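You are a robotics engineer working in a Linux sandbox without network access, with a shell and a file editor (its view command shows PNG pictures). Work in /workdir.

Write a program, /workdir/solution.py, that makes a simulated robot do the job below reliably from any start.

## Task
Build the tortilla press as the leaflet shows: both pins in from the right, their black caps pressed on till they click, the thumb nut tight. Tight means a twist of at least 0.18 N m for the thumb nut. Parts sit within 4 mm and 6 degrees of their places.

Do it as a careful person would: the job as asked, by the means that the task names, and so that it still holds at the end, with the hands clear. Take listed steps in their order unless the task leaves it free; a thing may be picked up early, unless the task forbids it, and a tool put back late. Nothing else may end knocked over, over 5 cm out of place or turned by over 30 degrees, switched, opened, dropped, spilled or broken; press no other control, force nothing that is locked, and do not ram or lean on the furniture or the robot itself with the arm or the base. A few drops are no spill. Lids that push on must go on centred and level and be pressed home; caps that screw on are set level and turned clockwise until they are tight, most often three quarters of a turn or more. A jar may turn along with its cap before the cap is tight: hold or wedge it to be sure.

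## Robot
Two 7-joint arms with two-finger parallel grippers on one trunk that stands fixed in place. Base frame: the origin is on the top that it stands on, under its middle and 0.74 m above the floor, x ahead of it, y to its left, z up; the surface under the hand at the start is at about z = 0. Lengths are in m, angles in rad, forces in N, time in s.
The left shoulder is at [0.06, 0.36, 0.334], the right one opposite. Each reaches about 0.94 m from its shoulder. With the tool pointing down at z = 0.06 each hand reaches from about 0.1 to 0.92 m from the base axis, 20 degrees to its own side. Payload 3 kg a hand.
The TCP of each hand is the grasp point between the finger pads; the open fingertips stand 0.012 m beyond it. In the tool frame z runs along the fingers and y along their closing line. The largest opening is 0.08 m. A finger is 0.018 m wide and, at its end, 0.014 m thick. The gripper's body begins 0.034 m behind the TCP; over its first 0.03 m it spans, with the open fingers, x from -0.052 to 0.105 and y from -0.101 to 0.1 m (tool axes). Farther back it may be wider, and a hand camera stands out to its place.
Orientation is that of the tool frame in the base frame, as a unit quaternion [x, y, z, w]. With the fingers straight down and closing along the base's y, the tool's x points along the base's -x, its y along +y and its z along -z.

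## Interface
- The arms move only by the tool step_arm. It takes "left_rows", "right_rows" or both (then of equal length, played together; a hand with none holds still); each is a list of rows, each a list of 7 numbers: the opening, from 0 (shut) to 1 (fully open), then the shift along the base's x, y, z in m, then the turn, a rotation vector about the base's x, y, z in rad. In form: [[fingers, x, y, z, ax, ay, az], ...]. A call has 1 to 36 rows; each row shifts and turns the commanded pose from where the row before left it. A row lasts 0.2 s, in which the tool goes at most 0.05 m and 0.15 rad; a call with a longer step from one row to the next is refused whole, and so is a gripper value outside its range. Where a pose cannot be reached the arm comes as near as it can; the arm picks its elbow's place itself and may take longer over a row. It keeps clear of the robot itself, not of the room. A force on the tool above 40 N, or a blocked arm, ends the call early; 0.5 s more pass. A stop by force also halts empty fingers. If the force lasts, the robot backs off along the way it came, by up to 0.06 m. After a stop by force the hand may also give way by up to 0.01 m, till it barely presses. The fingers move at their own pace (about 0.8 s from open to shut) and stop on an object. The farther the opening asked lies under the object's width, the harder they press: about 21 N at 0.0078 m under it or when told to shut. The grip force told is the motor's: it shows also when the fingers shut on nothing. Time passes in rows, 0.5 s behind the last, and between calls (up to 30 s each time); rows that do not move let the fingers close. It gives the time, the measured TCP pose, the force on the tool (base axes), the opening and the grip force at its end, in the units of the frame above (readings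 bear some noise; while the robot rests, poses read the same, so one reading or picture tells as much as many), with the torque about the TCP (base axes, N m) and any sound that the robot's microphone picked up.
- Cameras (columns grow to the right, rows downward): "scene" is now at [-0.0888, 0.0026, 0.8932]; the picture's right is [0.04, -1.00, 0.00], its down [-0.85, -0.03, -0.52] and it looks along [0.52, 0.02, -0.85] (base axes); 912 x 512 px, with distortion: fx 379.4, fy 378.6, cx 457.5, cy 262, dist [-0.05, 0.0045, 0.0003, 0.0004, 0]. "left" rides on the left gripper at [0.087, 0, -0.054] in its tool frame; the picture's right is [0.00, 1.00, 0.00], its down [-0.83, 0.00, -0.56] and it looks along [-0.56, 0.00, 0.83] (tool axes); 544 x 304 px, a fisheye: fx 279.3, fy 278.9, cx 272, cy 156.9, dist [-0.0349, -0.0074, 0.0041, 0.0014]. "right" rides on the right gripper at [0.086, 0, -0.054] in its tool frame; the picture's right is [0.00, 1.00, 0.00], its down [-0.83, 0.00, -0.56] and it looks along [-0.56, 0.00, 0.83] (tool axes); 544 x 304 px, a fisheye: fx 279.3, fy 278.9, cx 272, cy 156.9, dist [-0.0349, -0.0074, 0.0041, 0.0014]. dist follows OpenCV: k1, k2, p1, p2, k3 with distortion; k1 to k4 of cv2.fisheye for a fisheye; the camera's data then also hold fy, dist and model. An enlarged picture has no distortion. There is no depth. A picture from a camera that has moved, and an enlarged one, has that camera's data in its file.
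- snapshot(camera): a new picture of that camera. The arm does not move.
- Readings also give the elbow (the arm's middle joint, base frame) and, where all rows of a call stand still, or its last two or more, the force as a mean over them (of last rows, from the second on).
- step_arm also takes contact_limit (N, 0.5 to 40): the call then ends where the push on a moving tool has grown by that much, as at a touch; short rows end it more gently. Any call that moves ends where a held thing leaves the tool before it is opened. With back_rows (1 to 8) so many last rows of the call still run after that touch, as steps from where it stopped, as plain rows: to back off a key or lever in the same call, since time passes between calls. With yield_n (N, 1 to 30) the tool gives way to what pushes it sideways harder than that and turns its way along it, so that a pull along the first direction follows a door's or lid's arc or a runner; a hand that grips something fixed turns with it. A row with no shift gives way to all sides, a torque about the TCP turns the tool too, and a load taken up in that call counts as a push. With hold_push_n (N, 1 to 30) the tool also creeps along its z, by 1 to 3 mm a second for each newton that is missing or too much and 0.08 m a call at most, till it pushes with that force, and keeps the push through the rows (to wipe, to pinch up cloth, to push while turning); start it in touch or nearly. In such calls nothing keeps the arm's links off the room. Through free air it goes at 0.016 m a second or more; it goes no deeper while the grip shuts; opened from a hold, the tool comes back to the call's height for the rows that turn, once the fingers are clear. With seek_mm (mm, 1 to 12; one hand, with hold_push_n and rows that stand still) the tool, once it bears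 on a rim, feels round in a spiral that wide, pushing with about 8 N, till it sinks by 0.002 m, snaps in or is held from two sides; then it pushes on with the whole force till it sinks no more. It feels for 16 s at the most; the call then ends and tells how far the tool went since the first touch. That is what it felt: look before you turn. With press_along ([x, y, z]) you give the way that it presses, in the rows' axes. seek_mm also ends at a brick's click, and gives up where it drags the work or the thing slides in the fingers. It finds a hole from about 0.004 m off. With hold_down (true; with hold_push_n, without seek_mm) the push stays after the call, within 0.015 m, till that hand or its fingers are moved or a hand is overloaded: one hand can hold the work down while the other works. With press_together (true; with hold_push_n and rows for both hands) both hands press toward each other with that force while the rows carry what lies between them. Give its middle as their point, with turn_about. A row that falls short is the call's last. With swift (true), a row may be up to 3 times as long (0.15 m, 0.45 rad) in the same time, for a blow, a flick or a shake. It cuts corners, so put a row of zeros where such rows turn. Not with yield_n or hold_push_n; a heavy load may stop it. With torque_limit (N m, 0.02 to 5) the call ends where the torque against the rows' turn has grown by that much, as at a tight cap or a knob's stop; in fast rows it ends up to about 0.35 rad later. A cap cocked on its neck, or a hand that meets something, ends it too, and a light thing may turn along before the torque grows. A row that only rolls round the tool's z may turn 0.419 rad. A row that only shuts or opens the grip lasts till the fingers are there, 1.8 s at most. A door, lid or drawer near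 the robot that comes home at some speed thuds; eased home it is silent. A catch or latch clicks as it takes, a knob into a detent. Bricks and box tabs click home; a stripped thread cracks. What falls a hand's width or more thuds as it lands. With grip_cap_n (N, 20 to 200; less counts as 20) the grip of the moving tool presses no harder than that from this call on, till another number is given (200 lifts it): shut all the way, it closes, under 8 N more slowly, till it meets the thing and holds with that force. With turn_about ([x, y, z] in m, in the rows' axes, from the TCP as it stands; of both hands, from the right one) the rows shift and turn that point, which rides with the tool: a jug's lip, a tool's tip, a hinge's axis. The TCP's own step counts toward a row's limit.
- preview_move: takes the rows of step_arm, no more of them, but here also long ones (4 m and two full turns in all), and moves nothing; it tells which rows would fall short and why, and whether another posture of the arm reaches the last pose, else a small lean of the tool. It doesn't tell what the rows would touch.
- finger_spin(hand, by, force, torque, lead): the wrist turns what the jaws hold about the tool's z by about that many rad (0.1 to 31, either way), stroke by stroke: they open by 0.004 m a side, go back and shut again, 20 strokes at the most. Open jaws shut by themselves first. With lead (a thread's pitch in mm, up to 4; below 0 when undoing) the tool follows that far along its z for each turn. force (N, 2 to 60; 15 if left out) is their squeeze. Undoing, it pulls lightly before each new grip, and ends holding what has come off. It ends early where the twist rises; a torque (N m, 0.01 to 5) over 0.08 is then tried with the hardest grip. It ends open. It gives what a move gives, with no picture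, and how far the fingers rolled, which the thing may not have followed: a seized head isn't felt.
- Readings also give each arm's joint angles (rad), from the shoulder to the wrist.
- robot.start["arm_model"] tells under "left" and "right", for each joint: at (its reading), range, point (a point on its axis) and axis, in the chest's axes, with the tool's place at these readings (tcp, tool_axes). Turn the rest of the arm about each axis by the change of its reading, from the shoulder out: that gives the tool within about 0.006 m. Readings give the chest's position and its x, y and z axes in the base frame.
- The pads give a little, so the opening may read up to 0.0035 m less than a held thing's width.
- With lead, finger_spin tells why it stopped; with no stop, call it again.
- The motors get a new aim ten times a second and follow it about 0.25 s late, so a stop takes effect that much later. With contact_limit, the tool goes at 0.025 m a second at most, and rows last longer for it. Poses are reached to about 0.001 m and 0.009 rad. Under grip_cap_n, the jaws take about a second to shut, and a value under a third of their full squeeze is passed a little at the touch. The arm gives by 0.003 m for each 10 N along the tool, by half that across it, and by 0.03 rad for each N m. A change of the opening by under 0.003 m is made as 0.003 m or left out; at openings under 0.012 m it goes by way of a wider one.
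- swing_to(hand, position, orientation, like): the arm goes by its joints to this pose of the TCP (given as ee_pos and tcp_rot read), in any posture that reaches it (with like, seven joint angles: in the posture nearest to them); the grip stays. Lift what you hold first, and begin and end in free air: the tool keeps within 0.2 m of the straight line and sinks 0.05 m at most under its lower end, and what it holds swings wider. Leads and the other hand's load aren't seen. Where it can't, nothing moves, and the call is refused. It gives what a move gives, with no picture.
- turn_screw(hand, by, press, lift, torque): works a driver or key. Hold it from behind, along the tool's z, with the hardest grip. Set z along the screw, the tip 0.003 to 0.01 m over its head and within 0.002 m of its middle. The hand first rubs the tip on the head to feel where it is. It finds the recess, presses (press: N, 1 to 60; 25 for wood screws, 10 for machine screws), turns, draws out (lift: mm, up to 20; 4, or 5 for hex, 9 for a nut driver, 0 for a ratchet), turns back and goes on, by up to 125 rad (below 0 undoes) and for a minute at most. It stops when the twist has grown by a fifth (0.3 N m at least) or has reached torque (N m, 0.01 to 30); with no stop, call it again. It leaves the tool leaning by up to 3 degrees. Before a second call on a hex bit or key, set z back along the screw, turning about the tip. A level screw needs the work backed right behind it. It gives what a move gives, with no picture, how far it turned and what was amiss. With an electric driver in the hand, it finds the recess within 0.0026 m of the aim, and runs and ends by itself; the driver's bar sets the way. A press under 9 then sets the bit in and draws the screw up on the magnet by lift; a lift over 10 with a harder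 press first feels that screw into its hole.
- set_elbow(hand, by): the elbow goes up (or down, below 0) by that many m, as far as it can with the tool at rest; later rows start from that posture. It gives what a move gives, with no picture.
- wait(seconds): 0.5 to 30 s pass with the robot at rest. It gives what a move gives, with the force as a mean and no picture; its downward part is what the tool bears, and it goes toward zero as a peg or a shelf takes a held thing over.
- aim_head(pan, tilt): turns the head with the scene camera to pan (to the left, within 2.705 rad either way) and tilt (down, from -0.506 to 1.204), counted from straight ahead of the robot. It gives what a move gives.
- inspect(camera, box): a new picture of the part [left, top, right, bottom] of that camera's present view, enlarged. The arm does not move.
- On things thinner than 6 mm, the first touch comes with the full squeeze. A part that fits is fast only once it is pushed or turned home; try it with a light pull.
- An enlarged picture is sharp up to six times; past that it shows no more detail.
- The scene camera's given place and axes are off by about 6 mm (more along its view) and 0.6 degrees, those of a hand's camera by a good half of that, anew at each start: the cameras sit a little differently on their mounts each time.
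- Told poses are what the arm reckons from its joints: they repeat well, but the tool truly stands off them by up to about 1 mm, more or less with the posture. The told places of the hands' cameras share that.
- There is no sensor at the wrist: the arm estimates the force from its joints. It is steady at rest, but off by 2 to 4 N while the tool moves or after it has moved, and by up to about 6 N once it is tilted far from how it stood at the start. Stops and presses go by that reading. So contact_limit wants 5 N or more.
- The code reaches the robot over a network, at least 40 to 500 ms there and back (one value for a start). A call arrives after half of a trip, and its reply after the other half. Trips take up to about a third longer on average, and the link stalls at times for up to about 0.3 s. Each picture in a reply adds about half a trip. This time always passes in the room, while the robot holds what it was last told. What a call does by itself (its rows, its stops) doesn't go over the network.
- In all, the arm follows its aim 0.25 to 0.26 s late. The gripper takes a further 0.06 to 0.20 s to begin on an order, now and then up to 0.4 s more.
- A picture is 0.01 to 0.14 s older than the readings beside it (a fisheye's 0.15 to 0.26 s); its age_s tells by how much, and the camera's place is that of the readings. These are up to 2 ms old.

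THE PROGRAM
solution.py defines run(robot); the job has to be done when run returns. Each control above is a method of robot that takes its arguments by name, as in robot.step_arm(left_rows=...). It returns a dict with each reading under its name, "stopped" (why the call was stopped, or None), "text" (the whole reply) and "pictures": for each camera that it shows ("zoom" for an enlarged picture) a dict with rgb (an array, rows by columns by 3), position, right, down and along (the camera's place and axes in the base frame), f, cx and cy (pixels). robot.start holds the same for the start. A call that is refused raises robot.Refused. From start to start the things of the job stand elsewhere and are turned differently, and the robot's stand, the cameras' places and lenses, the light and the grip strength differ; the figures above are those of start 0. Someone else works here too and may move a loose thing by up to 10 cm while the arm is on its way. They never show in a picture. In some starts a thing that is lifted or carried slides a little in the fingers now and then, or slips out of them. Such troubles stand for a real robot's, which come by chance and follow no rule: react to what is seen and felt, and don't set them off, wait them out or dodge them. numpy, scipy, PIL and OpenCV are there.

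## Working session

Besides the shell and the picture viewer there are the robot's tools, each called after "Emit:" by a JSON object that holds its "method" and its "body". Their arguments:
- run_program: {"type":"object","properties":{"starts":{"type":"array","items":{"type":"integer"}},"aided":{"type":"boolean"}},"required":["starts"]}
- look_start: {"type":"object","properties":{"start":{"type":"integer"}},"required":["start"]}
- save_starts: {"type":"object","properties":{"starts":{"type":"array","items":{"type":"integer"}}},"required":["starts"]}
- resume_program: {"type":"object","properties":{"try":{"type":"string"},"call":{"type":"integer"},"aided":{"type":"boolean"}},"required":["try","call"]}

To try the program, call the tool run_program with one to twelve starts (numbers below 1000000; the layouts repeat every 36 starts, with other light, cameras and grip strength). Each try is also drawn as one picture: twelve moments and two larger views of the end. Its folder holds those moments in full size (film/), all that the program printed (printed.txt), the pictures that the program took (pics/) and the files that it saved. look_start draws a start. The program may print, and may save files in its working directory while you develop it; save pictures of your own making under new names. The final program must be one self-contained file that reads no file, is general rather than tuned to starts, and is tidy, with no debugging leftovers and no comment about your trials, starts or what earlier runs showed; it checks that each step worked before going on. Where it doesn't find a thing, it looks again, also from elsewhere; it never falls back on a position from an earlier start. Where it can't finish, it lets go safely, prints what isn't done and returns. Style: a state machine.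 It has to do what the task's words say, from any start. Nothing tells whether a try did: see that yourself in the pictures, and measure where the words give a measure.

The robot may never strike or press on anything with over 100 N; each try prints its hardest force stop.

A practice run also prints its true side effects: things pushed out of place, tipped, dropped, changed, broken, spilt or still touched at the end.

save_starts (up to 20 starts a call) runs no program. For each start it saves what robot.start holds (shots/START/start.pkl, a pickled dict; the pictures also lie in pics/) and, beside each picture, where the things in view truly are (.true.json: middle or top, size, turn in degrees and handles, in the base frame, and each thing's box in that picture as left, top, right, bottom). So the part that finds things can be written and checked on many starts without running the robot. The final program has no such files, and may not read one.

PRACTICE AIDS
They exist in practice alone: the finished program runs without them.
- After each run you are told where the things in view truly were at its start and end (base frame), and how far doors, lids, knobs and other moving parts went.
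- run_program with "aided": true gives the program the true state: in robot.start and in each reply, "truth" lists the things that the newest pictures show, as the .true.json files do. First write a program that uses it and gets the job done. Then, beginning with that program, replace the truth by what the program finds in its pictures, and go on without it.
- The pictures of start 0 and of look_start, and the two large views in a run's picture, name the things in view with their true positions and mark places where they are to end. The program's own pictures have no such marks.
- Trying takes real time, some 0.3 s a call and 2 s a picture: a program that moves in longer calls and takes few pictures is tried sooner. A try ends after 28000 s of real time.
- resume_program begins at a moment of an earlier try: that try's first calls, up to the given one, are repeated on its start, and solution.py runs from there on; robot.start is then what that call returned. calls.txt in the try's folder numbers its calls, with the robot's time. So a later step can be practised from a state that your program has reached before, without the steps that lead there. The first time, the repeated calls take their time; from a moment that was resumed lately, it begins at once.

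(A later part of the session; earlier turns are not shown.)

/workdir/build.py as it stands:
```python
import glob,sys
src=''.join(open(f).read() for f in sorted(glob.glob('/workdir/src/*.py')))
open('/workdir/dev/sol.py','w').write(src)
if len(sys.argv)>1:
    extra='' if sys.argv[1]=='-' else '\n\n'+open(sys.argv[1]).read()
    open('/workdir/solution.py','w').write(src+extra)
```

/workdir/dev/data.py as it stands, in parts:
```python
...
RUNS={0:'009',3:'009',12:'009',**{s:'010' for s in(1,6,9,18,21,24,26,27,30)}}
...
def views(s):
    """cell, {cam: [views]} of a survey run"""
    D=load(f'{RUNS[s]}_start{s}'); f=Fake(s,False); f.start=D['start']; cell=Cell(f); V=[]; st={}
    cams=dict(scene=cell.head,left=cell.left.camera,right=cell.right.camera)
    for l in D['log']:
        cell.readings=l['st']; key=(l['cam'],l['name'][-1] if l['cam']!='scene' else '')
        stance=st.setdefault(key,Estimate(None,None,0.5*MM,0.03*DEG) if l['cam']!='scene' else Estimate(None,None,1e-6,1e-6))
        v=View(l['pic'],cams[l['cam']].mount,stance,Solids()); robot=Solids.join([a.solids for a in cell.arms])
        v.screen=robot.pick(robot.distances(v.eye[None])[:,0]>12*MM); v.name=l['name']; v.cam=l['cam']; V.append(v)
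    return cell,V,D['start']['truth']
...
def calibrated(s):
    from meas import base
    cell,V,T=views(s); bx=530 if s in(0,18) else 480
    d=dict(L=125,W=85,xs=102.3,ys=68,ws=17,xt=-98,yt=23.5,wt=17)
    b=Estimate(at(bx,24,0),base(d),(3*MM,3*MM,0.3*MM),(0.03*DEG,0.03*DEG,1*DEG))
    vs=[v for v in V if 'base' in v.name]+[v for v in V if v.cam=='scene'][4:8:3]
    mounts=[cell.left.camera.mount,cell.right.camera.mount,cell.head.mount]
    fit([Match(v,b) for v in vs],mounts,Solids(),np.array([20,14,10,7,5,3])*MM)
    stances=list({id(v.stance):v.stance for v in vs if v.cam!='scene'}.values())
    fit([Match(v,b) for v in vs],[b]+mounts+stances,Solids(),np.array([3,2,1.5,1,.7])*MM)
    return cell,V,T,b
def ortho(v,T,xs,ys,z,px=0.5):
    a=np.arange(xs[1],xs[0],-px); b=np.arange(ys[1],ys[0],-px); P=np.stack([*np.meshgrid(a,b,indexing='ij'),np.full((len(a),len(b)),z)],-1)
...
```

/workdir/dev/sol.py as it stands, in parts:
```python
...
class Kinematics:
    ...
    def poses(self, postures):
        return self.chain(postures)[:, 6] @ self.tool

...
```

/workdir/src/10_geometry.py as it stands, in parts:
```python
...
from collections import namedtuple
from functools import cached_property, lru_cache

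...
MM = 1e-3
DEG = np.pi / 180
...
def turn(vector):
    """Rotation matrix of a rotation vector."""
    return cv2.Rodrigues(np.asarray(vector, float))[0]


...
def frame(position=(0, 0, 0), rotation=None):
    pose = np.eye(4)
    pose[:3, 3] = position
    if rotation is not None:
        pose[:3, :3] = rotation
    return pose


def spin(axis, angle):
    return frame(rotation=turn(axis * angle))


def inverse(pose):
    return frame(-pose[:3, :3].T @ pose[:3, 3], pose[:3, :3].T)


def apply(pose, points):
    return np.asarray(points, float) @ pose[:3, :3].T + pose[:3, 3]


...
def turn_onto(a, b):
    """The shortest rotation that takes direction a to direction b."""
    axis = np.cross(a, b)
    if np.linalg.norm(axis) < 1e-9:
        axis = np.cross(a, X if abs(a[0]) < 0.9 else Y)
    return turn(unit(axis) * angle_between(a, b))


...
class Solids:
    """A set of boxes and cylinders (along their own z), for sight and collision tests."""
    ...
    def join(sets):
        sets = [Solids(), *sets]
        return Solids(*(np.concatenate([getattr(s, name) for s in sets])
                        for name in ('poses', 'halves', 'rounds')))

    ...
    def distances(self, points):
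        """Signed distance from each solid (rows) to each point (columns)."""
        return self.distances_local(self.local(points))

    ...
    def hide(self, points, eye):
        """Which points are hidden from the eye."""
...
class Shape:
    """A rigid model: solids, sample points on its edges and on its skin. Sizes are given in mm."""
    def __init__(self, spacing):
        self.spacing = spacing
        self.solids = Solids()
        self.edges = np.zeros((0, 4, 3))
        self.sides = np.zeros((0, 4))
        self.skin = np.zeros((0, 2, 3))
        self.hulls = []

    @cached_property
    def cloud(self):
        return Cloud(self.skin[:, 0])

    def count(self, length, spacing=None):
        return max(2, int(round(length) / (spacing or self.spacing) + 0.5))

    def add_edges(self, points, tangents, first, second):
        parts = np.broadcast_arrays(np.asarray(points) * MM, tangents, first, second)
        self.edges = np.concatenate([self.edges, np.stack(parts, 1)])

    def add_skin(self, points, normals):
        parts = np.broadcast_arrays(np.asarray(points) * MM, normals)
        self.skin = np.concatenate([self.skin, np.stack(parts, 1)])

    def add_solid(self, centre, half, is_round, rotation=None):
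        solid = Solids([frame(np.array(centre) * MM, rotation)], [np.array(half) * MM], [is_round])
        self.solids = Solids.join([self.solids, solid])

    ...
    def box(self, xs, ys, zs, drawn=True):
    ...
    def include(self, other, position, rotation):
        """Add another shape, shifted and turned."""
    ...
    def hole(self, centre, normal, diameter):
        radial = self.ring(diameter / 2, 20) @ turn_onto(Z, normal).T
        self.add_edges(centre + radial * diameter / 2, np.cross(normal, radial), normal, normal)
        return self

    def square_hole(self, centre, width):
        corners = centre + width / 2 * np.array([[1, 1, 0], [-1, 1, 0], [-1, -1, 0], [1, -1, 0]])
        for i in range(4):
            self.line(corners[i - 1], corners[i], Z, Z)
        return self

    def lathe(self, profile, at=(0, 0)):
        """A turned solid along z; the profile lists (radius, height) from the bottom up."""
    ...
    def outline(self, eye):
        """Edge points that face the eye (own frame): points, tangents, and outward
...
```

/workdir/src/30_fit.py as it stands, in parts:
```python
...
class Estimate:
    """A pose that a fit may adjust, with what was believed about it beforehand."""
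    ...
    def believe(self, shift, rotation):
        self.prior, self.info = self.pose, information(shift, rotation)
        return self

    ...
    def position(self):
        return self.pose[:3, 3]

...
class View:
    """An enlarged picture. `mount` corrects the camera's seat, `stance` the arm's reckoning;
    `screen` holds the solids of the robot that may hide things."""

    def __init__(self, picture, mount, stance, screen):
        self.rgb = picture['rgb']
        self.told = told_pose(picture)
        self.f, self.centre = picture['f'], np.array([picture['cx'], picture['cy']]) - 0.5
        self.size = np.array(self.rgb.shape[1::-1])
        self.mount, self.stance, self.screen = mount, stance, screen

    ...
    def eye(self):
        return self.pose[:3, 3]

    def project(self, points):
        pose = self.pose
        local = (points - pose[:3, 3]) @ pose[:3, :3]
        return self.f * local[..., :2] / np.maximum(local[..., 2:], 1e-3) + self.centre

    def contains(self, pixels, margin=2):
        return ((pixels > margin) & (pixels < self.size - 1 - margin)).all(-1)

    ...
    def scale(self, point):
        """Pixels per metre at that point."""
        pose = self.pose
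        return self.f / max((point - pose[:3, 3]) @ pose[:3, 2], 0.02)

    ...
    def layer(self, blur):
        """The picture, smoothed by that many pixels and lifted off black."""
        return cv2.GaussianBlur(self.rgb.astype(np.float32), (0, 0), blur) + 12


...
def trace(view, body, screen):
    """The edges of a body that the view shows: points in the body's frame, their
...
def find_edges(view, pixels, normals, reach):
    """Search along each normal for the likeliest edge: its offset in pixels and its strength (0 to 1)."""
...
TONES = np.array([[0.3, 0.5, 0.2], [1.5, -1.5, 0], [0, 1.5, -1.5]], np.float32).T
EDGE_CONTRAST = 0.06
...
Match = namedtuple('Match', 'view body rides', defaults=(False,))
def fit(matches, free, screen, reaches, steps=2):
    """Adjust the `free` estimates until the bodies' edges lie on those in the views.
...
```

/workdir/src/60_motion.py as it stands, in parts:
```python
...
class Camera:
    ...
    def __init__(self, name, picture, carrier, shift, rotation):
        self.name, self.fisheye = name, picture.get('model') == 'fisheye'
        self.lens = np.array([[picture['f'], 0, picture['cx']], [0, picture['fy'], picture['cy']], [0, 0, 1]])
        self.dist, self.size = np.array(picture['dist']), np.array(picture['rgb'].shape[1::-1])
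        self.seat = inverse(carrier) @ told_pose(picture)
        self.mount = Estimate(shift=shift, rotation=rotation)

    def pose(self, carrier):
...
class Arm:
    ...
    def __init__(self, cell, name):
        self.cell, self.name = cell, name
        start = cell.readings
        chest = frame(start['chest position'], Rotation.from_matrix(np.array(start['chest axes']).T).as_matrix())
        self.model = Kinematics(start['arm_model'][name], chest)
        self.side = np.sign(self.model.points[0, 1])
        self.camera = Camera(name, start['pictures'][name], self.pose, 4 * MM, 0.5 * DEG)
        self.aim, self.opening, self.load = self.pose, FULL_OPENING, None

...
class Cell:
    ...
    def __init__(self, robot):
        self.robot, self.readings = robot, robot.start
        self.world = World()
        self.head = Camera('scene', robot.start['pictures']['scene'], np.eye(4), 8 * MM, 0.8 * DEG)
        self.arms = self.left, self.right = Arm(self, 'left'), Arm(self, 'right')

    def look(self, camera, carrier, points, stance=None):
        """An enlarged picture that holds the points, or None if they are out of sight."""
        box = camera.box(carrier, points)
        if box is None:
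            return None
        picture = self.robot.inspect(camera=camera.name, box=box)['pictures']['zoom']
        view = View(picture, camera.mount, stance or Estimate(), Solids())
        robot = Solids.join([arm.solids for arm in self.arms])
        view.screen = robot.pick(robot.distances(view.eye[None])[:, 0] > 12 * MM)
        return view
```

View /workdir/v/a.png

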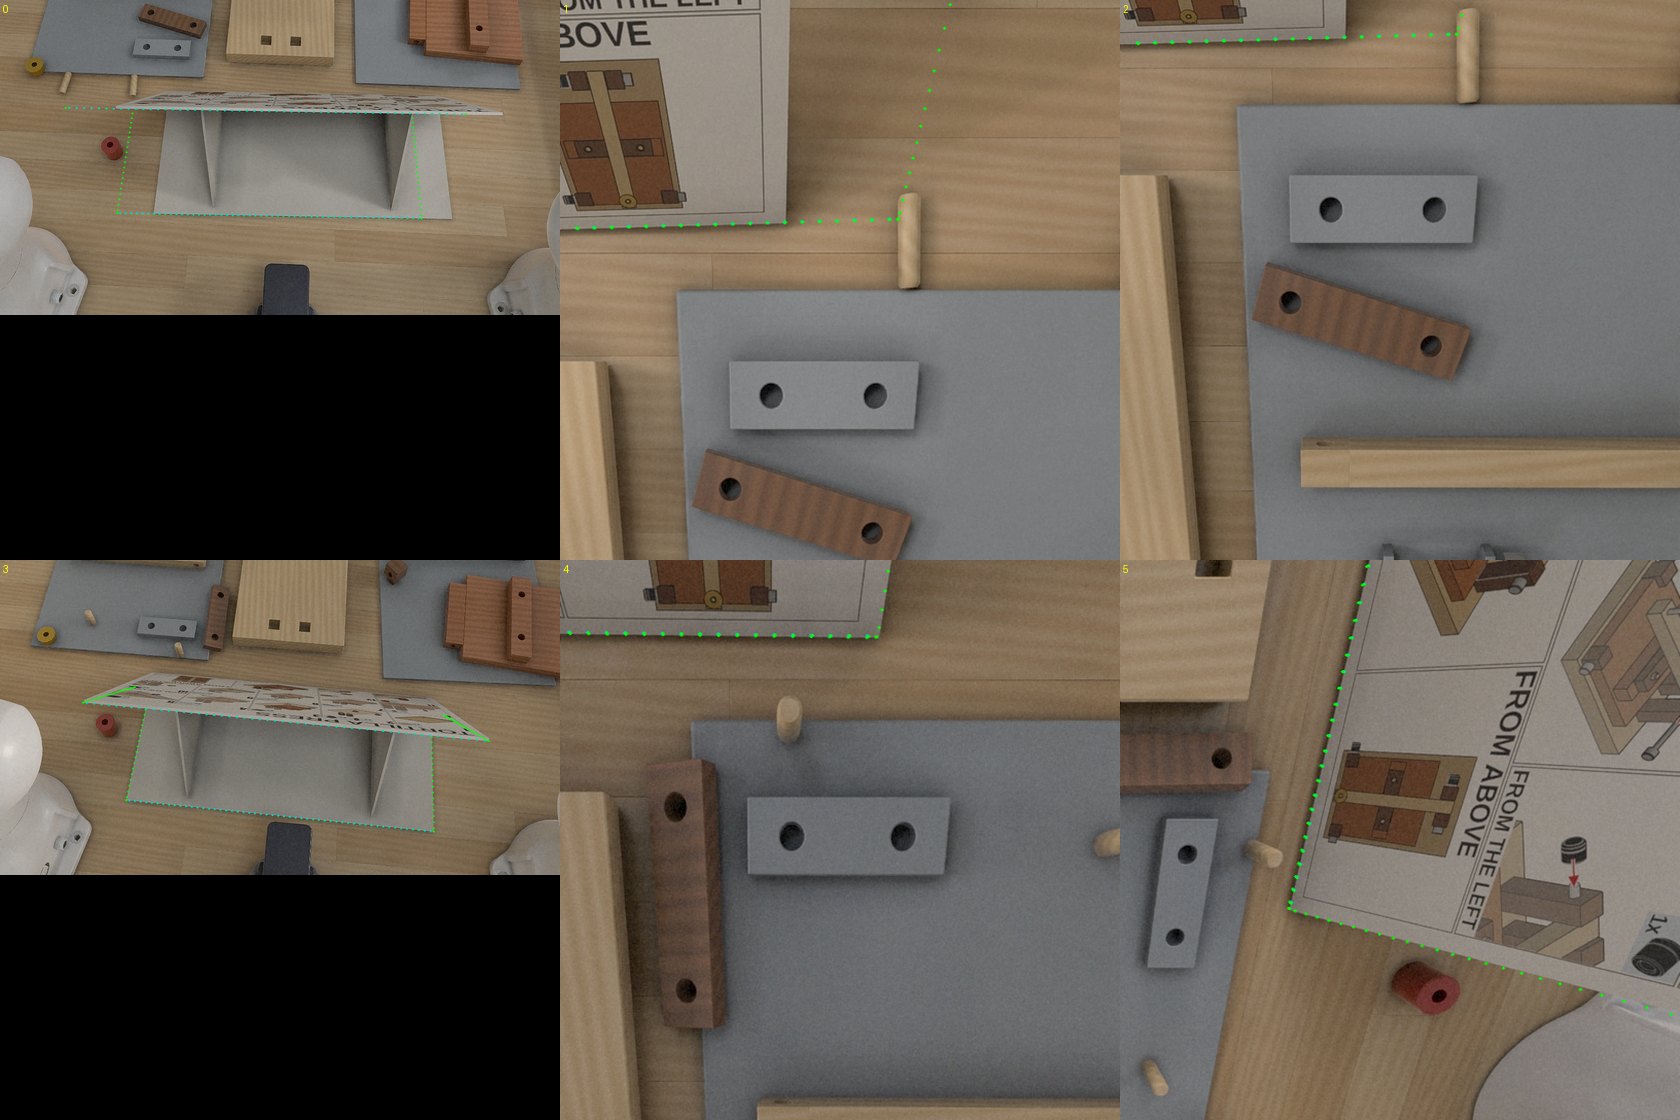

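```bash
cd /workdir
cat > src/20_parts.py <<'EOF'


# ---------------------------------------------------------------- the kit

HALF_TURNS = [spin(axis, np.pi) for axis in (X, Y, Z)]
Hold = namedtuple('Hold', 'axis centre half width')


class Kind:
    """What is known of one sort of thing.

    `tone` is its colour against that of the press base, `rests` the own directions that may
    point up, `twins` the turns that leave it the same (a `turned` thing may also spin round its z),
    `lookalikes` those that nearly do, and `holds` the faces by which the fingers may take it."""

    def __init__(self, name, shape, tone, rests=(Z,), turned=False, twins=(), lookalikes=(), holds=()):
        self.name, self.shape, self.tone, self.rests, self.turned = name, shape, tone, rests, turned
        self.twins, self.lookalikes, self.holds = [np.eye(4), *twins], lookalikes, holds
        self.corners = np.concatenate(shape.hulls)
        self.radius = np.linalg.norm(self.corners, axis=1).max()

    def resting(self, up, position, yaw):
        """The pose in which the thing rests on a level surface at that position."""
        rotation = turn(Z * yaw) @ turn_onto(up, Z)
        return frame(position - Z * (self.corners @ up).min(), rotation)


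def hold(axis, centre, half, width):
    """A pair of faces `width` apart along the axis; `half` is their half size. In mm."""
    return Hold(axis, np.array(centre) * MM, np.array(half) * MM, width * MM)


def base_shape():
    shape = Shape(3).box((-125, 125), (-85, 85), (0, 32))
    for side in (-1, 1):
        shape.square_hole(np.array([102.3, 68 * side, 32]), 17).square_hole(np.array([-98, 23.5 * side, 32]), 17)
    return shape


def post_board_shape():
    shape = Shape(6).box((-165, 165), (-130, 130), (0, 6)).box((60, 100), (-115, 115), (6, 26))
    return shape.square_hole(np.array([80, -90, 26]), 18.8).square_hole(np.array([80, -30, 26]), 18.8)


def pin_board_shape():
    shape = Shape(6).box((-165, 165), (-140, 140), (0, 6)).box((-135, -105), (-115, -25), (6, 18))
    for x, y in ((130, 70), (130, -60), (75, 0), (75, -60)):
        shape.box((x - 8, x + 8), (y - 3, y + 3), (6, 18), drawn=False)
        for side in (-1, 1):
            shape.box((x + 4.6 * side, x + 8 * side), (y - 3, y + 3), (18, 23), drawn=False)
    return shape.hole(np.array([-120, -45, 18]), Z, 11).hole(np.array([-120, -95, 18]), Z, 11)


def leaflet_shape():
    shape = Shape(10).box((-177, 0), (-210, 210), (0, 2))
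    shape.include(Shape(10).box((-3, 0), (-210, 210), (0, 296)), (0, 0, 2), turn(-28 * DEG * Y))
    for side in (-1, 1):
        shape.box((-170, -60), (136 * side, 144 * side), (2, 110), drawn=False)
        shape.box((-160, -110), (136 * side, 144 * side), (110, 200), drawn=False)
    return shape


def post_shape(depth, height, hole_height):
    shape = Shape(1.6).box((-13, 13), (-depth / 2, depth / 2), (-height / 2, height / 2))
    shape.box((-8, 8), (-8, 8), (-height / 2 - 18, -height / 2))
    for side in (-1, 1):
        shape.hole(np.array([0, side * depth / 2, hole_height - height / 2]), Y * side, 8.9)
    return shape


def plate_shape():
    shape = Shape(3).box((-90, 63.4), (-75, 75), (-10, 10)).box((63.4, 90), (-55, 55), (-10, 10))
    shape.box((-31.3, -1.3), (-70, 70), (10, 32))
    for side in (-1, 1):
        shape.hole(np.array([-16.3, 38 * side, 32]), Z, 10.6).hole(np.array([78, 55 * side, 0]), Y * side, 8.9)
    return shape


def pin_shape(length):
    tip, head = -length / 2, length / 2 - 12
    return Shape(1.6).lathe([(1.5, tip), (4, tip + 4), (4, head), (9, head), (9, head + 12)])


def block_shape():
    shape = Shape(2).box((-14, 14), (-55, 55), (-7, 7))
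    for side, face in itertools.product((-1, 1), repeat=2):
        shape.hole(np.array([0, 38 * side, 7 * face]), Z * face, 11)
    return shape


def lever_shape():
    shape = Shape(2.5).box((-116.5, 116.5), (-11, 11), (-11, 11)).lathe([(4, 11), (4, 51), (3, 52)], (106.5, 0))
    return shape.hole(np.array([-103.5, 11, 0]), Y, 8.9).hole(np.array([-103.5, -11, 0]), -Y, 8.9)


def tube_shape(radius, height, bore):
    shape = Shape(1.3).lathe([(radius, -height / 2), (radius, height / 2)])
    return shape.hole(Z * height / 2, Z, bore).hole(-Z * height / 2, -Z, bore)


LIGHT_WOOD, DARK_WOOD, GREY = (0, 0, 0), (0, 0, 0), (0, 0, 0)
QUARTER_TURN = [spin(Z, np.pi / 2)]
BASE = Kind('base', base_shape(), LIGHT_WOOD, lookalikes=HALF_TURNS[2:])
POST_BOARD = Kind('post board', post_board_shape(), GREY, lookalikes=HALF_TURNS[2:])
PIN_BOARD = Kind('pin board', pin_board_shape(), GREY, lookalikes=HALF_TURNS[2:])
LEAFLET = Kind('leaflet', leaflet_shape(), (0, 0, 0))
TALL_POST = Kind('tall post', post_shape(22, 82, 68), DARK_WOOD, (Z, X, Y), False, HALF_TURNS[2:], QUARTER_TURN,
                 [hold(X, (0, 0, 27), (0, 11, 14), 26), hold(Y, (0, 0, 27), (13, 0, 14), 22)])
SHORT_POST = Kind('short post', post_shape(24, 28, 10), DARK_WOOD, (Z, X, Y, -Z), False, HALF_TURNS[2:], QUARTER_TURN,
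                  [hold(X, (0, 0, 0), (0, 12, 14), 26), hold(Y, (0, 0, 0), (13, 0, 14), 24)])
PLATE = Kind('plate', plate_shape(), (0, 0, 0), holds=[hold(X, (-16.3, 0, 21), (0, 9, 11), 30)])
LONG_PIN = Kind('long pin', pin_shape(186), (0, 0, 0), (X,), True, (), HALF_TURNS[:1],
                [hold(Y, (0, 0, 0), (0, 0, 9), 8)])
SHORT_PIN = Kind('short pin', pin_shape(96), (0, 0, 0), (X,), True, (), HALF_TURNS[:1],
                 [hold(Y, (0, 0, 10), (0, 0, 9), 8)])
CAP = Kind('cap', Shape(1).lathe([(8.4, -9), (9, -8.4), (9, 7), (7, 9)]).hole(-9 * Z, -Z, 10), (0, 0, 0),
           (Z, X, -Z), True, (), HALF_TURNS[:1], [hold(Y, (0, 0, 0), (0, 0, 7), 18)])
DOWEL = Kind('dowel', Shape(1).lathe([(3.8, -18), (5, -16.5), (5, 16.5), (3.8, 18)]), LIGHT_WOOD,
             (Z, X), True, HALF_TURNS[:1], (), [hold(Y, (0, 0, 8), (0, 0, 8.5), 10)])
BLOCK = Kind('block', block_shape(), DARK_WOOD, (Z, X), False, HALF_TURNS, (), [hold(X, (0, 0, 0), (0, 9, 7), 28)])
LEVER = Kind('lever', lever_shape(), LIGHT_WOOD, (Z, Y, -Y), False, (), HALF_TURNS[2:],
             [hold(Y, (10, 0, 0), (9, 0, 11), 22)])
GRIP = Kind('red grip', tube_shape(13, 30, 9.3), (0, 0, 0), (Z, X), True, HALF_TURNS[:1], (),
            [hold(Y, (0, 0, 2), (0, 0, 13), 26)])
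NUT = Kind('thumb nut', tube_shape(13.8, 12, 8.7), (0, 0, 0), (Z, X), True, HALF_TURNS[:1], (),
           [hold(Y, (0, 0, 0), (0, 0, 6), 28)])
EOF
cat > src/35_world.py <<'EOF'


class Thing(Estimate):
    """Something on the table."""

    def __init__(self, kind, pose):
        super().__init__(pose, kind.shape)
        self.kind, self.fitted = kind, False

    @property
    def corners(self):
        return apply(self.pose, self.kind.corners)


class World:
    """The room's fixed obstacles and the things on the table."""

    def __init__(self):
        self.room, self.things = Solids(), []

    def solids(self, *ignored):
        return Solids.join([self.room] + [thing.solids for thing in self.things if thing not in ignored])

    def all(self, kind):
        return [thing for thing in self.things if thing.kind is kind]
EOF
cat > src/40_find.py <<'EOF'


# ---------------------------------------------------------------- finding things

TONE_SPREAD = np.array([0.1, 0.1, 0.5], np.float32)
DIRECTIONS = 8


def tones(colours):
    """Redness, blueness and brightness of colours, on log scales."""
    logs = np.log(colours)
    return np.stack([logs[..., 0] - logs[..., 1], logs[..., 2] - logs[..., 1], logs.mean(-1)], -1)


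def likeness(measured, tone):
    misfit = (measured - np.array(tone, np.float32)) / TONE_SPREAD
    return np.exp(-0.5 * np.einsum('...i,...i', misfit, misfit))


def tones_at(view, points):
    pixels = view.project(points).astype(np.float32)
    colours = cv2.remap(view.layer(2.0), pixels[:, None], None, cv2.INTER_LINEAR, borderMode=cv2.BORDER_REPLICATE)
    return tones(colours[:, 0])


def in_sight(view, points, screen):
    """Which of the points the view shows."""
    seen = view.contains(view.project(points))
    seen[seen] = ~Solids.join([screen, view.screen]).hide(points[seen], view.eye)
    return seen


def support(thing, views, screen, tolerance=0.6 * MM):
    """How well the views bear out a thing's pose: the share of its edges that are there, the share of its
    body that has its colour, and how many whole views of it that is worth."""
    edges, colours, worth = [], [], 0.0
    core = apply(thing.pose, thing.shape.core)
    for view in views:
        seen = in_sight(view, core, screen)
        traced = trace(view, thing, Solids.join([screen, view.screen]))
        if seen.any() and len(traced.points) >= 8:
            span = max(tolerance * view.scale(thing.position), 1.2)
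            offsets, strengths = find_edges(view, view.project(apply(thing.pose, traced.points)),
                                            traced.normals, 2 * span)
            weights = np.where(traced.outer, 1, 0.5)
            found = strengths * np.exp(-0.5 * (offsets / span) ** 2)
            edges.append(seen.mean() * (found @ weights) / weights.sum())
            colours.append(seen.mean() * likeness(tones_at(view, core[seen]) - view.white, thing.kind.tone).mean())
            worth += seen.mean()
    return sum(edges) / max(worth, 1e-6), sum(colours) / max(worth, 1e-6), worth


class Chart:
    """The views from one standpoint, laid flat on the table like a map."""

    PITCH = 1.25 * MM

    def __init__(self, views, low, high):
        self.eye, self.white, self.screen = views[0].eye, views[0].white, views[0].screen
        self.low, self.size = low, np.ceil((high - low) / self.PITCH).astype(int)
        image = np.full((*self.size[::-1], 3), 60, np.float32)
        shown = np.zeros(self.size[::-1], np.uint8)
        for view in sorted(views, key=lambda v: v.f):
            lens = np.array([[view.f, 0, view.centre[0]], [0, view.f, view.centre[1]], [0, 0, 1]])
            ground = np.array([self.PITCH * X, self.PITCH * Y, np.r_[low, 0] - view.eye]).T
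            warp = partial(cv2.warpPerspective, M=lens @ view.pose[:3, :3].T @ ground, dsize=tuple(self.size),
                           flags=cv2.INTER_LINEAR | cv2.WARP_INVERSE_MAP, borderMode=cv2.BORDER_TRANSPARENT)
            warp(view.layer(1.0), dst=image)
            warp(np.ones(view.size[::-1], np.uint8), dst=shown)
        self.shown = cv2.erode(shown, np.ones((5, 5)), borderValue=0) > 0
        self.tones = (tones(cv2.blur(image, (3, 3))) - self.white).astype(np.float32)
        mixed = cv2.transform(np.log(image), TONES.T)
        across, down = (cv2.Sobel(mixed, -1, *order, scale=0.25) for order in ((1, 0), (0, 1)))
        total = np.ones((1, 3), np.float32)
        xx, xy, yy = (cv2.transform(a * b, total) for a, b in ((across, across), (across, down), (down, down)))
        strength = (xx + yy) / (xx + yy + (2 * EDGE_CONTRAST) ** 2) * self.shown * 255
        direction = np.round(np.arctan2(2 * xy, xx - yy) / (2 * np.pi) * DIRECTIONS).astype(np.int8) % DIRECTIONS
        sharp = [(strength * (direction == k)).astype(np.uint8) for k in range(DIRECTIONS)]
        self.edges = [np.maximum(sharp[k], np.maximum(sharp[k - 1], sharp[(k + 1) % DIRECTIONS]) // 4 * 3)
                      for k in range(DIRECTIONS)]

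    def cells(self, points):
        """Where points appear on the chart."""
        flat = self.eye[:2] + (points[..., :2] - self.eye[:2]) * self.eye[2] / (self.eye[2] - points[..., 2:])
        return (flat - self.low) / self.PITCH

    def indices(self, points):
        cells = np.clip(np.round(self.cells(points)), 0, self.size - 1).astype(np.int32)
        return cells[..., 0] + cells[..., 1] * self.size[0]

    def prepare(self, kind, step):
        """Lay out what the search for that kind looks up: edges by direction, its colour, other colours."""
        spread = np.ones((int(step / self.PITCH) | 1,) * 2, np.uint8)
        colour = (255 * likeness(self.tones, kind.tone) * self.shown).astype(np.uint8)
        self.maps = np.stack([cv2.dilate(e, spread) for e in self.edges] + [colour])
        width = 2 * int(1.3 * kind.shape.solids.halves[0].min() / self.PITCH) + 5
        self.busy = cv2.dilate(np.max(self.edges, 0), np.ones((width, width), np.uint8))

    def probes(self, kind, pose):
        """What a thing in that pose should show: places in the maps, counted from its middle, and weights."""
        local, tangents, outward = kind.shape.outline(apply(inverse(pose), self.eye))
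        local, tangents = (a[::max(1, len(a) // 36)] for a in (local, tangents))
        points = apply(pose, local)
        cells = self.cells(points)
        along = self.cells(points + MM * tangents @ pose[:3, :3].T) - cells
        layers = np.round((np.arctan2(along[:, 1], along[:, 0]) / np.pi + 0.5) * DIRECTIONS) % DIRECTIONS
        core = self.cells(apply(pose, kind.shape.core[::2]))
        offsets = np.round(np.concatenate([cells, core]) - self.cells(pose[:3, 3]))
        layers = np.r_[layers, np.full(len(core), DIRECTIONS)]
        weights = np.r_[np.full(len(cells), 0.7 / len(cells)), np.full(len(core), 0.3 / len(core))] / 255
        places = offsets[:, 0] + (offsets[:, 1] + layers * self.size[1]) * self.size[0]
        return places.astype(np.int32), weights.astype(np.float32)


class Search:
    """Looks for things in a set of views, within a part of the table."""

    def __init__(self, world, views, low, high):
        self.world, self.views, self.low, self.high = world, views, np.array(low), np.array(high)
        standpoints = {}
        for view in views:
            standpoints.setdefault(id(view.stance), []).append(view)
        self.charts = [Chart(group, self.low - 0.15, self.high + 0.15) for group in standpoints.values()]

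    def places(self, kind, up, step):
        """Where the middle of such a thing could be, resting on the table or on what is known."""
        xs, ys = (np.arange(a, b, step) for a, b in zip(self.low, self.high))
        grid = np.stack([*np.meshgrid(xs, ys), np.zeros((len(ys), len(xs)))], -1)
        heights = np.zeros(grid.shape[:2], int)
        for thing in self.world.things:
            if thing.fitted and kind.holds:
                for pose, half in zip(thing.solids.poses, thing.solids.halves):
                    inside = (np.abs((grid - pose[:3, 3]) @ pose[:3, :2]) < half[:2]).all(-1)
                    if pose[2, 2] > 0.99:
                        heights[inside] = np.maximum(heights[inside], round((pose[2, 3] + half[2]) / (2 * MM)))
        width = 2 * int(0.7 * kind.radius / step) + 1
        places = []
        for level in np.unique(heights[heights < 30]):
            near = cv2.dilate((heights == level).astype(np.uint8), np.ones((width, width), np.uint8)) > 0
            places.append(grid[near & (heights <= level)] + kind.resting(up, Z * 2 * MM * level, 0)[:3, 3])
        return np.concatenate(places)

    def guesses(self, kind, rests):
        """Rough poses for such a thing, the likeliest first."""
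        step = np.clip(0.055 * kind.radius + 2 * MM, 2.5 * MM, 10 * MM)
        screen = self.world.solids()
        for chart in self.charts:
            chart.prepare(kind, step)
        guesses = []
        for up in rests:
            places = self.places(kind, up, step)
            hints = np.array([np.minimum(c.maps[-1].take(i) * 2.0, c.busy.take(i)) / 255
                              for c in self.charts for i in [c.indices(places)]])
            keep = hints.max(0) > 0.5 if kind.holds else np.ones(len(places), bool)
            places, hints = places[keep], hints[:, keep]
            tile = np.clip(0.8 * step / np.ptp(kind.corners @ up), 0.05, 0.3) if kind.holds else 0.3
            tiles = np.floor(places[:, :2] / tile) @ (1, 1000)
            for label in np.unique(tiles):
                group = places[tiles == label]
                seen = np.array([c.shown.take(c.indices(group)) for c in self.charts])
                if kind.holds:
                    seen &= [~Solids.join([screen, c.screen]).hide(group, c.eye) for c in self.charts]
                    keep = (hints[:, tiles == label] * seen).sum(0) > 0.5 * np.maximum(seen.sum(0), 1)
                    group, seen = group[keep], seen[:, keep]
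                if len(group):
                    guesses += self.try_turns(kind, up, group, seen, step)
        return [pose for _, pose in sorted(guesses, key=lambda guess: -guess[0])]

    def try_turns(self, kind, up, places, seen, step):
        """The best few poses among these places and all turns about the upright."""
        flat = kind.corners - np.outer(kind.corners @ up, up)
        alike = [t for t in kind.twins[1:] if abs(up @ t[:3, :3] @ up - 1) < 1e-6]
        count = int(np.ceil(2 * np.pi * np.linalg.norm(flat, axis=1).max() / (1.5 * step)))
        yaws = np.arange(count) * 2 * np.pi / count
        yaws = yaws[:1] if kind.turned and up[2] else yaws[yaws < np.pi] if alike or kind is CAP else yaws
        rotations = [kind.resting(up, 0 * Z, yaw)[:3, :3] for yaw in yaws]
        scores = np.zeros((len(yaws), len(places)), np.float32)
        for chart, shown in zip(self.charts, seen):
            if shown.any():
                indices = chart.indices(places[shown])[:, None]
                for row, rotation in zip(scores, rotations):
                    offsets, weights = chart.probes(kind, frame(places.mean(0), rotation))
                    row[shown] += chart.maps.take(indices + offsets, mode='clip') @ weights
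        scores /= seen.sum(0) + 0.3
        best, turns = scores.max(0), scores.argmax(0)
        guesses = []
        while len(guesses) < 3 and best.max() > 0.2:
            i = best.argmax()
            guesses.append((best[i], frame(places[i], rotations[turns[i]])))
            best[np.linalg.norm(places[:, :2] - places[i, :2], axis=1) < 3 * step] = 0
        return guesses

    def settle(self, kind, pose, reach):
        """Fit such a thing from that pose on; gives it with its score."""
        screen = self.world.solids()
        thing = Thing(kind, pose)
        views = choose_views(self.views, thing, screen)
        if kind.holds:
            thing.believe(5 * MM, 12 * DEG * min(1, 25 * MM / kind.radius))
        else:
            thing.believe((0.02, 0.02, 0.2 * MM), (0.02 * DEG, 0.02 * DEG, 5 * DEG))
        fit([Match(view, thing) for view in views], [thing], screen, reach * np.array([1, 0.7, 0.45, 0.3, 0.2]))
        edges, colour, worth = support(thing, views, screen, MM)
        sunk = -min(screen.distances(apply(thing.pose, kind.shape.core)).min(initial=0), 0)
        return edges * min(1, 0.5 + colour) * min(1, 0.6 + 0.25 * worth) * (sunk < MM or not kind.holds), thing


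def choose_views(views, thing, screen):
    """From each standpoint the view that shows the most of the thing; for a large one, all that show it."""
    core = apply(thing.pose, thing.shape.core)
    best = {}
    for view in views:
        share = view.contains(view.project(core), 6).mean()
        key = id(view.stance) if thing.kind.radius < 0.07 else id(view)
        if share > 0.2 and (share, view.f) > best.get(key, (0, 0))[:2]:
            best[key] = share, view.f, view
    return [view for _, _, view in best.values() if in_sight(view, core, screen).mean() > 0.2]
EOF
python3 - <<'EOF'
p='/workdir/src/10_geometry.py'; s=open(p).read()
s=s.replace("cached_property, lru_cache","cached_property, lru_cache, partial")
s=s.replace('''    def count(self, length''','''    @cached_property
    def core(self):
        """Points well inside the solids."""
        random = np.random.default_rng(0)
        areas = np.sort(self.solids.halves)[:, 1:].prod(1)
        which = random.choice(len(areas), 40, p=areas / areas.sum())
        inside = random.uniform(-1, 1, (40, 3)) * np.maximum(self.solids.halves[which] - 3 * MM, 0.3 * MM)
        inside[self.solids.rounds[which], :2] *= 0.75
        return np.einsum('nij,nj->ni', self.solids.poses[which, :3, :3], inside) + self.solids.poses[which, :3, 3]

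    def count(self, length''',1)
open(p,'w').write(s)
p='/workdir/src/30_fit.py'; s=open(p).read()
s=s.replace("def __init__(self, picture, mount, stance, screen):","def __init__(self, picture, camera, stance, screen):")
s=s.replace("self.mount, self.stance, self.screen = mount, stance, screen","self.mount, self.white, self.stance, self.screen = camera.mount, camera.white, stance, screen")
s=s.replace('''    """An enlarged picture. `mount` corrects the camera's seat, `stance` the arm's reckoning;
    `screen` holds the solids of the robot that may hide things."""''','''    """An enlarged picture. `mount` corrects the camera's seat, `stance` the arm's reckoning;
    `white` is the camera's tone of the press base, `screen` the solids of the robot that may hide things."""''')
open(p,'w').write(s)
p='/workdir/src/60_motion.py'; s=open(p).read()
s=s.replace("View(picture, camera.mount,","View(picture, camera,")
s=s.replace("        self.mount = Estimate(shift=shift, rotation=rotation)\n","        self.mount = Estimate(shift=(shift, shift, 2 * shift), rotation=rotation)\n        self.white = np.zeros(3, np.float32)\n")
s=s.replace("self.pose, 4 * MM, 0.5 * DEG)","self.pose, 2.5 * MM, 0.35 * DEG)").replace("np.eye(4), 8 * MM, 0.8 * DEG)","np.eye(4), 5 * MM, 0.6 * DEG)")
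open(p,'w').write(s)
p='/workdir/dev/data.py'; s=open(p).read()
s=s.replace("cams[l['cam']].mount,stance","cams[l['cam']],stance")
s=s.replace("    return cell,V,T,b\n","""    b=Thing(BASE,b.pose); b.fitted=True; cell.world.things.append(b)
    P=apply(b.pose,np.array([[x,y,32] for x in range(-80,81,20) for y in range(-60,61,20)])*MM)
    for cam in(cell.head,cell.left.camera,cell.right.camera):
        cam.white[:]=np.median(np.concatenate([tones_at(v,P[m]) for v in vs if v.cam==cam.name for m in [in_sight(v,P+Z*MM,Solids())] if m.any()]),0)
    return cell,V,T,b
""")
open(p,'w').write(s)
EOF
python3 build.py; cat > dev/t11.py <<'EOF'
from data import *
import collections
C=collections.defaultdict(list)
for s in RUNS:
    cell,V,T,b=calibrated(s); V=[v for v in V if 'leaf' not in v.name]
    pts=[(t['name'],np.array(t['centre'])+(Z*-.02 if 'lever' in t['name'] else 0)) for t in T if 'board' not in t['name'] and 'base' not in t['name']]
    bx=b.position[0]
    pts+=[('mat',np.array([bx-.01,.33,.006])+k*X) for k in(-.03,.1)]+[('table',np.array([bx+a,c,0])) for a,c in((.21,.3),(.2,0),(-.05,.48),(.1,.48),(.2,-.42))]+[('leaf',np.array([bx-.33,.02+k,0])) for k in(-.17,0,.17)]
    for n,p in pts:
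        P=p+np.random.uniform(-1,1,(30,3))*(2.5*MM if n in('dowel','long pin','short pin') else 7*MM)
        for v in V:
            if in_sight(v,P,Solids()).all() and (n!='leaf' or v.cam=='scene'): C[n].append(np.median(tones_at(v,P),0)-v.white)
    print(s,cell.head.white,cell.left.camera.white,cell.right.camera.white)
for n,c in C.items(): q=np.percentile(c,[10,50,90],axis=0); print(f'{n:15}',len(c),q[1].round(2),q[0].round(2),q[2].round(2))
EOF
cd dev; OMP_NUM_THREADS=1 python3 t11.py
```

```text
0 [ 0.186 -0.319  4.712] [ 0.198 -0.305  4.795] [ 0.22  -0.326  4.697]
3 [ 0.151 -0.316  4.79 ] [ 0.154 -0.316  4.604] [ 0.167 -0.34   4.652]
12 [ 0.149 -0.279  4.788] [ 0.121 -0.248  4.707] [ 0.131 -0.273  4.649]
1 [ 0.19  -0.317  4.637] [ 0.188 -0.274  4.737] [ 0.169 -0.311  4.691]
6 [ 0.13  -0.311  4.734] [ 0.128 -0.29   4.767] [ 0.13  -0.317  4.679]
9 [ 0.092 -0.255  4.759] [ 0.151 -0.26   4.641] [ 0.201 -0.306  4.728]
18 [ 0.314 -0.408  4.663] [ 0.15  -0.32   4.723] [ 0.066 -0.26   4.643]
21 [ 0.139 -0.304  4.869] [ 0.156 -0.285  4.878] [ 0.153 -0.309  4.871]
24 [ 0.156 -0.326  4.648] [ 0.221 -0.345  4.715] [ 0.188 -0.33   4.722]
26 [ 0.192 -0.305  4.675] [ 0.164 -0.27   4.84 ] [ 0.175 -0.289  4.695]
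27 [ 0.14  -0.306  4.791] [ 0.142 -0.309  4.84 ] [ 0.121 -0.293  4.732]
30 [ 0.133 -0.285  4.699] [ 0.158 -0.293  4.726] [ 0.157 -0.305  4.707]
short post      200 [ 0.11  0.08 -0.79] [ 0.06  0.   -1.14] [ 0.15  0.14 -0.59]
tall post       313 [ 0.1   0.09 -0.95] [ 0.07 -0.03 -1.12] [ 0.19  0.14 -0.66]
press plate     111 [ 0.24 -0.   -0.6 ] [ 0.19 -0.13 -1.19] [ 0.32  0.07 -0.33]
dowel           317 [ 0.   -0.01 -0.21] [-0.01 -0.04 -0.53] [ 0.02  0.01 -0.02]
pressure block  127 [ 0.12  0.05 -0.68] [ 0.08  0.02 -0.82] [ 0.14  0.09 -0.57]
press lever     119 [ 0.01 -0.02 -0.08] [ 0.   -0.03 -0.18] [ 0.01 -0.01 -0.03]
red grip        129 [ 0.67  0.2  -0.7 ] [ 0.5   0.18 -0.86] [ 0.72  0.21 -0.56]
long pin        125 [-0.16  0.26 -0.24] [-0.17  0.24 -0.33] [-0.14  0.28 -0.15]
short pin       146 [-0.16  0.26 -0.14] [-0.16  0.24 -0.26] [-0.15  0.28 -0.05]
thumb nut       102 [ 0.09 -0.65 -0.59] [ 0.08 -0.68 -0.77] [ 0.11 -0.44 -0.44]
pin cap         196 [-0.17  0.31 -0.93] [-0.18  0.24 -1.13] [-0.08  0.32 -0.69]
mat             302 [-0.21  0.3  -0.28] [-0.22  0.3  -0.36] [-0.21  0.32 -0.19]
table           344 [ 0.03 -0.03 -0.17] [ 0.01 -0.05 -0.28] [ 0.04  0.03 -0.07]
leaf            60 [-0.15  0.24 -0.05] [-0.16  0.23 -0.16] [-0.14  0.25  0.14]
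```

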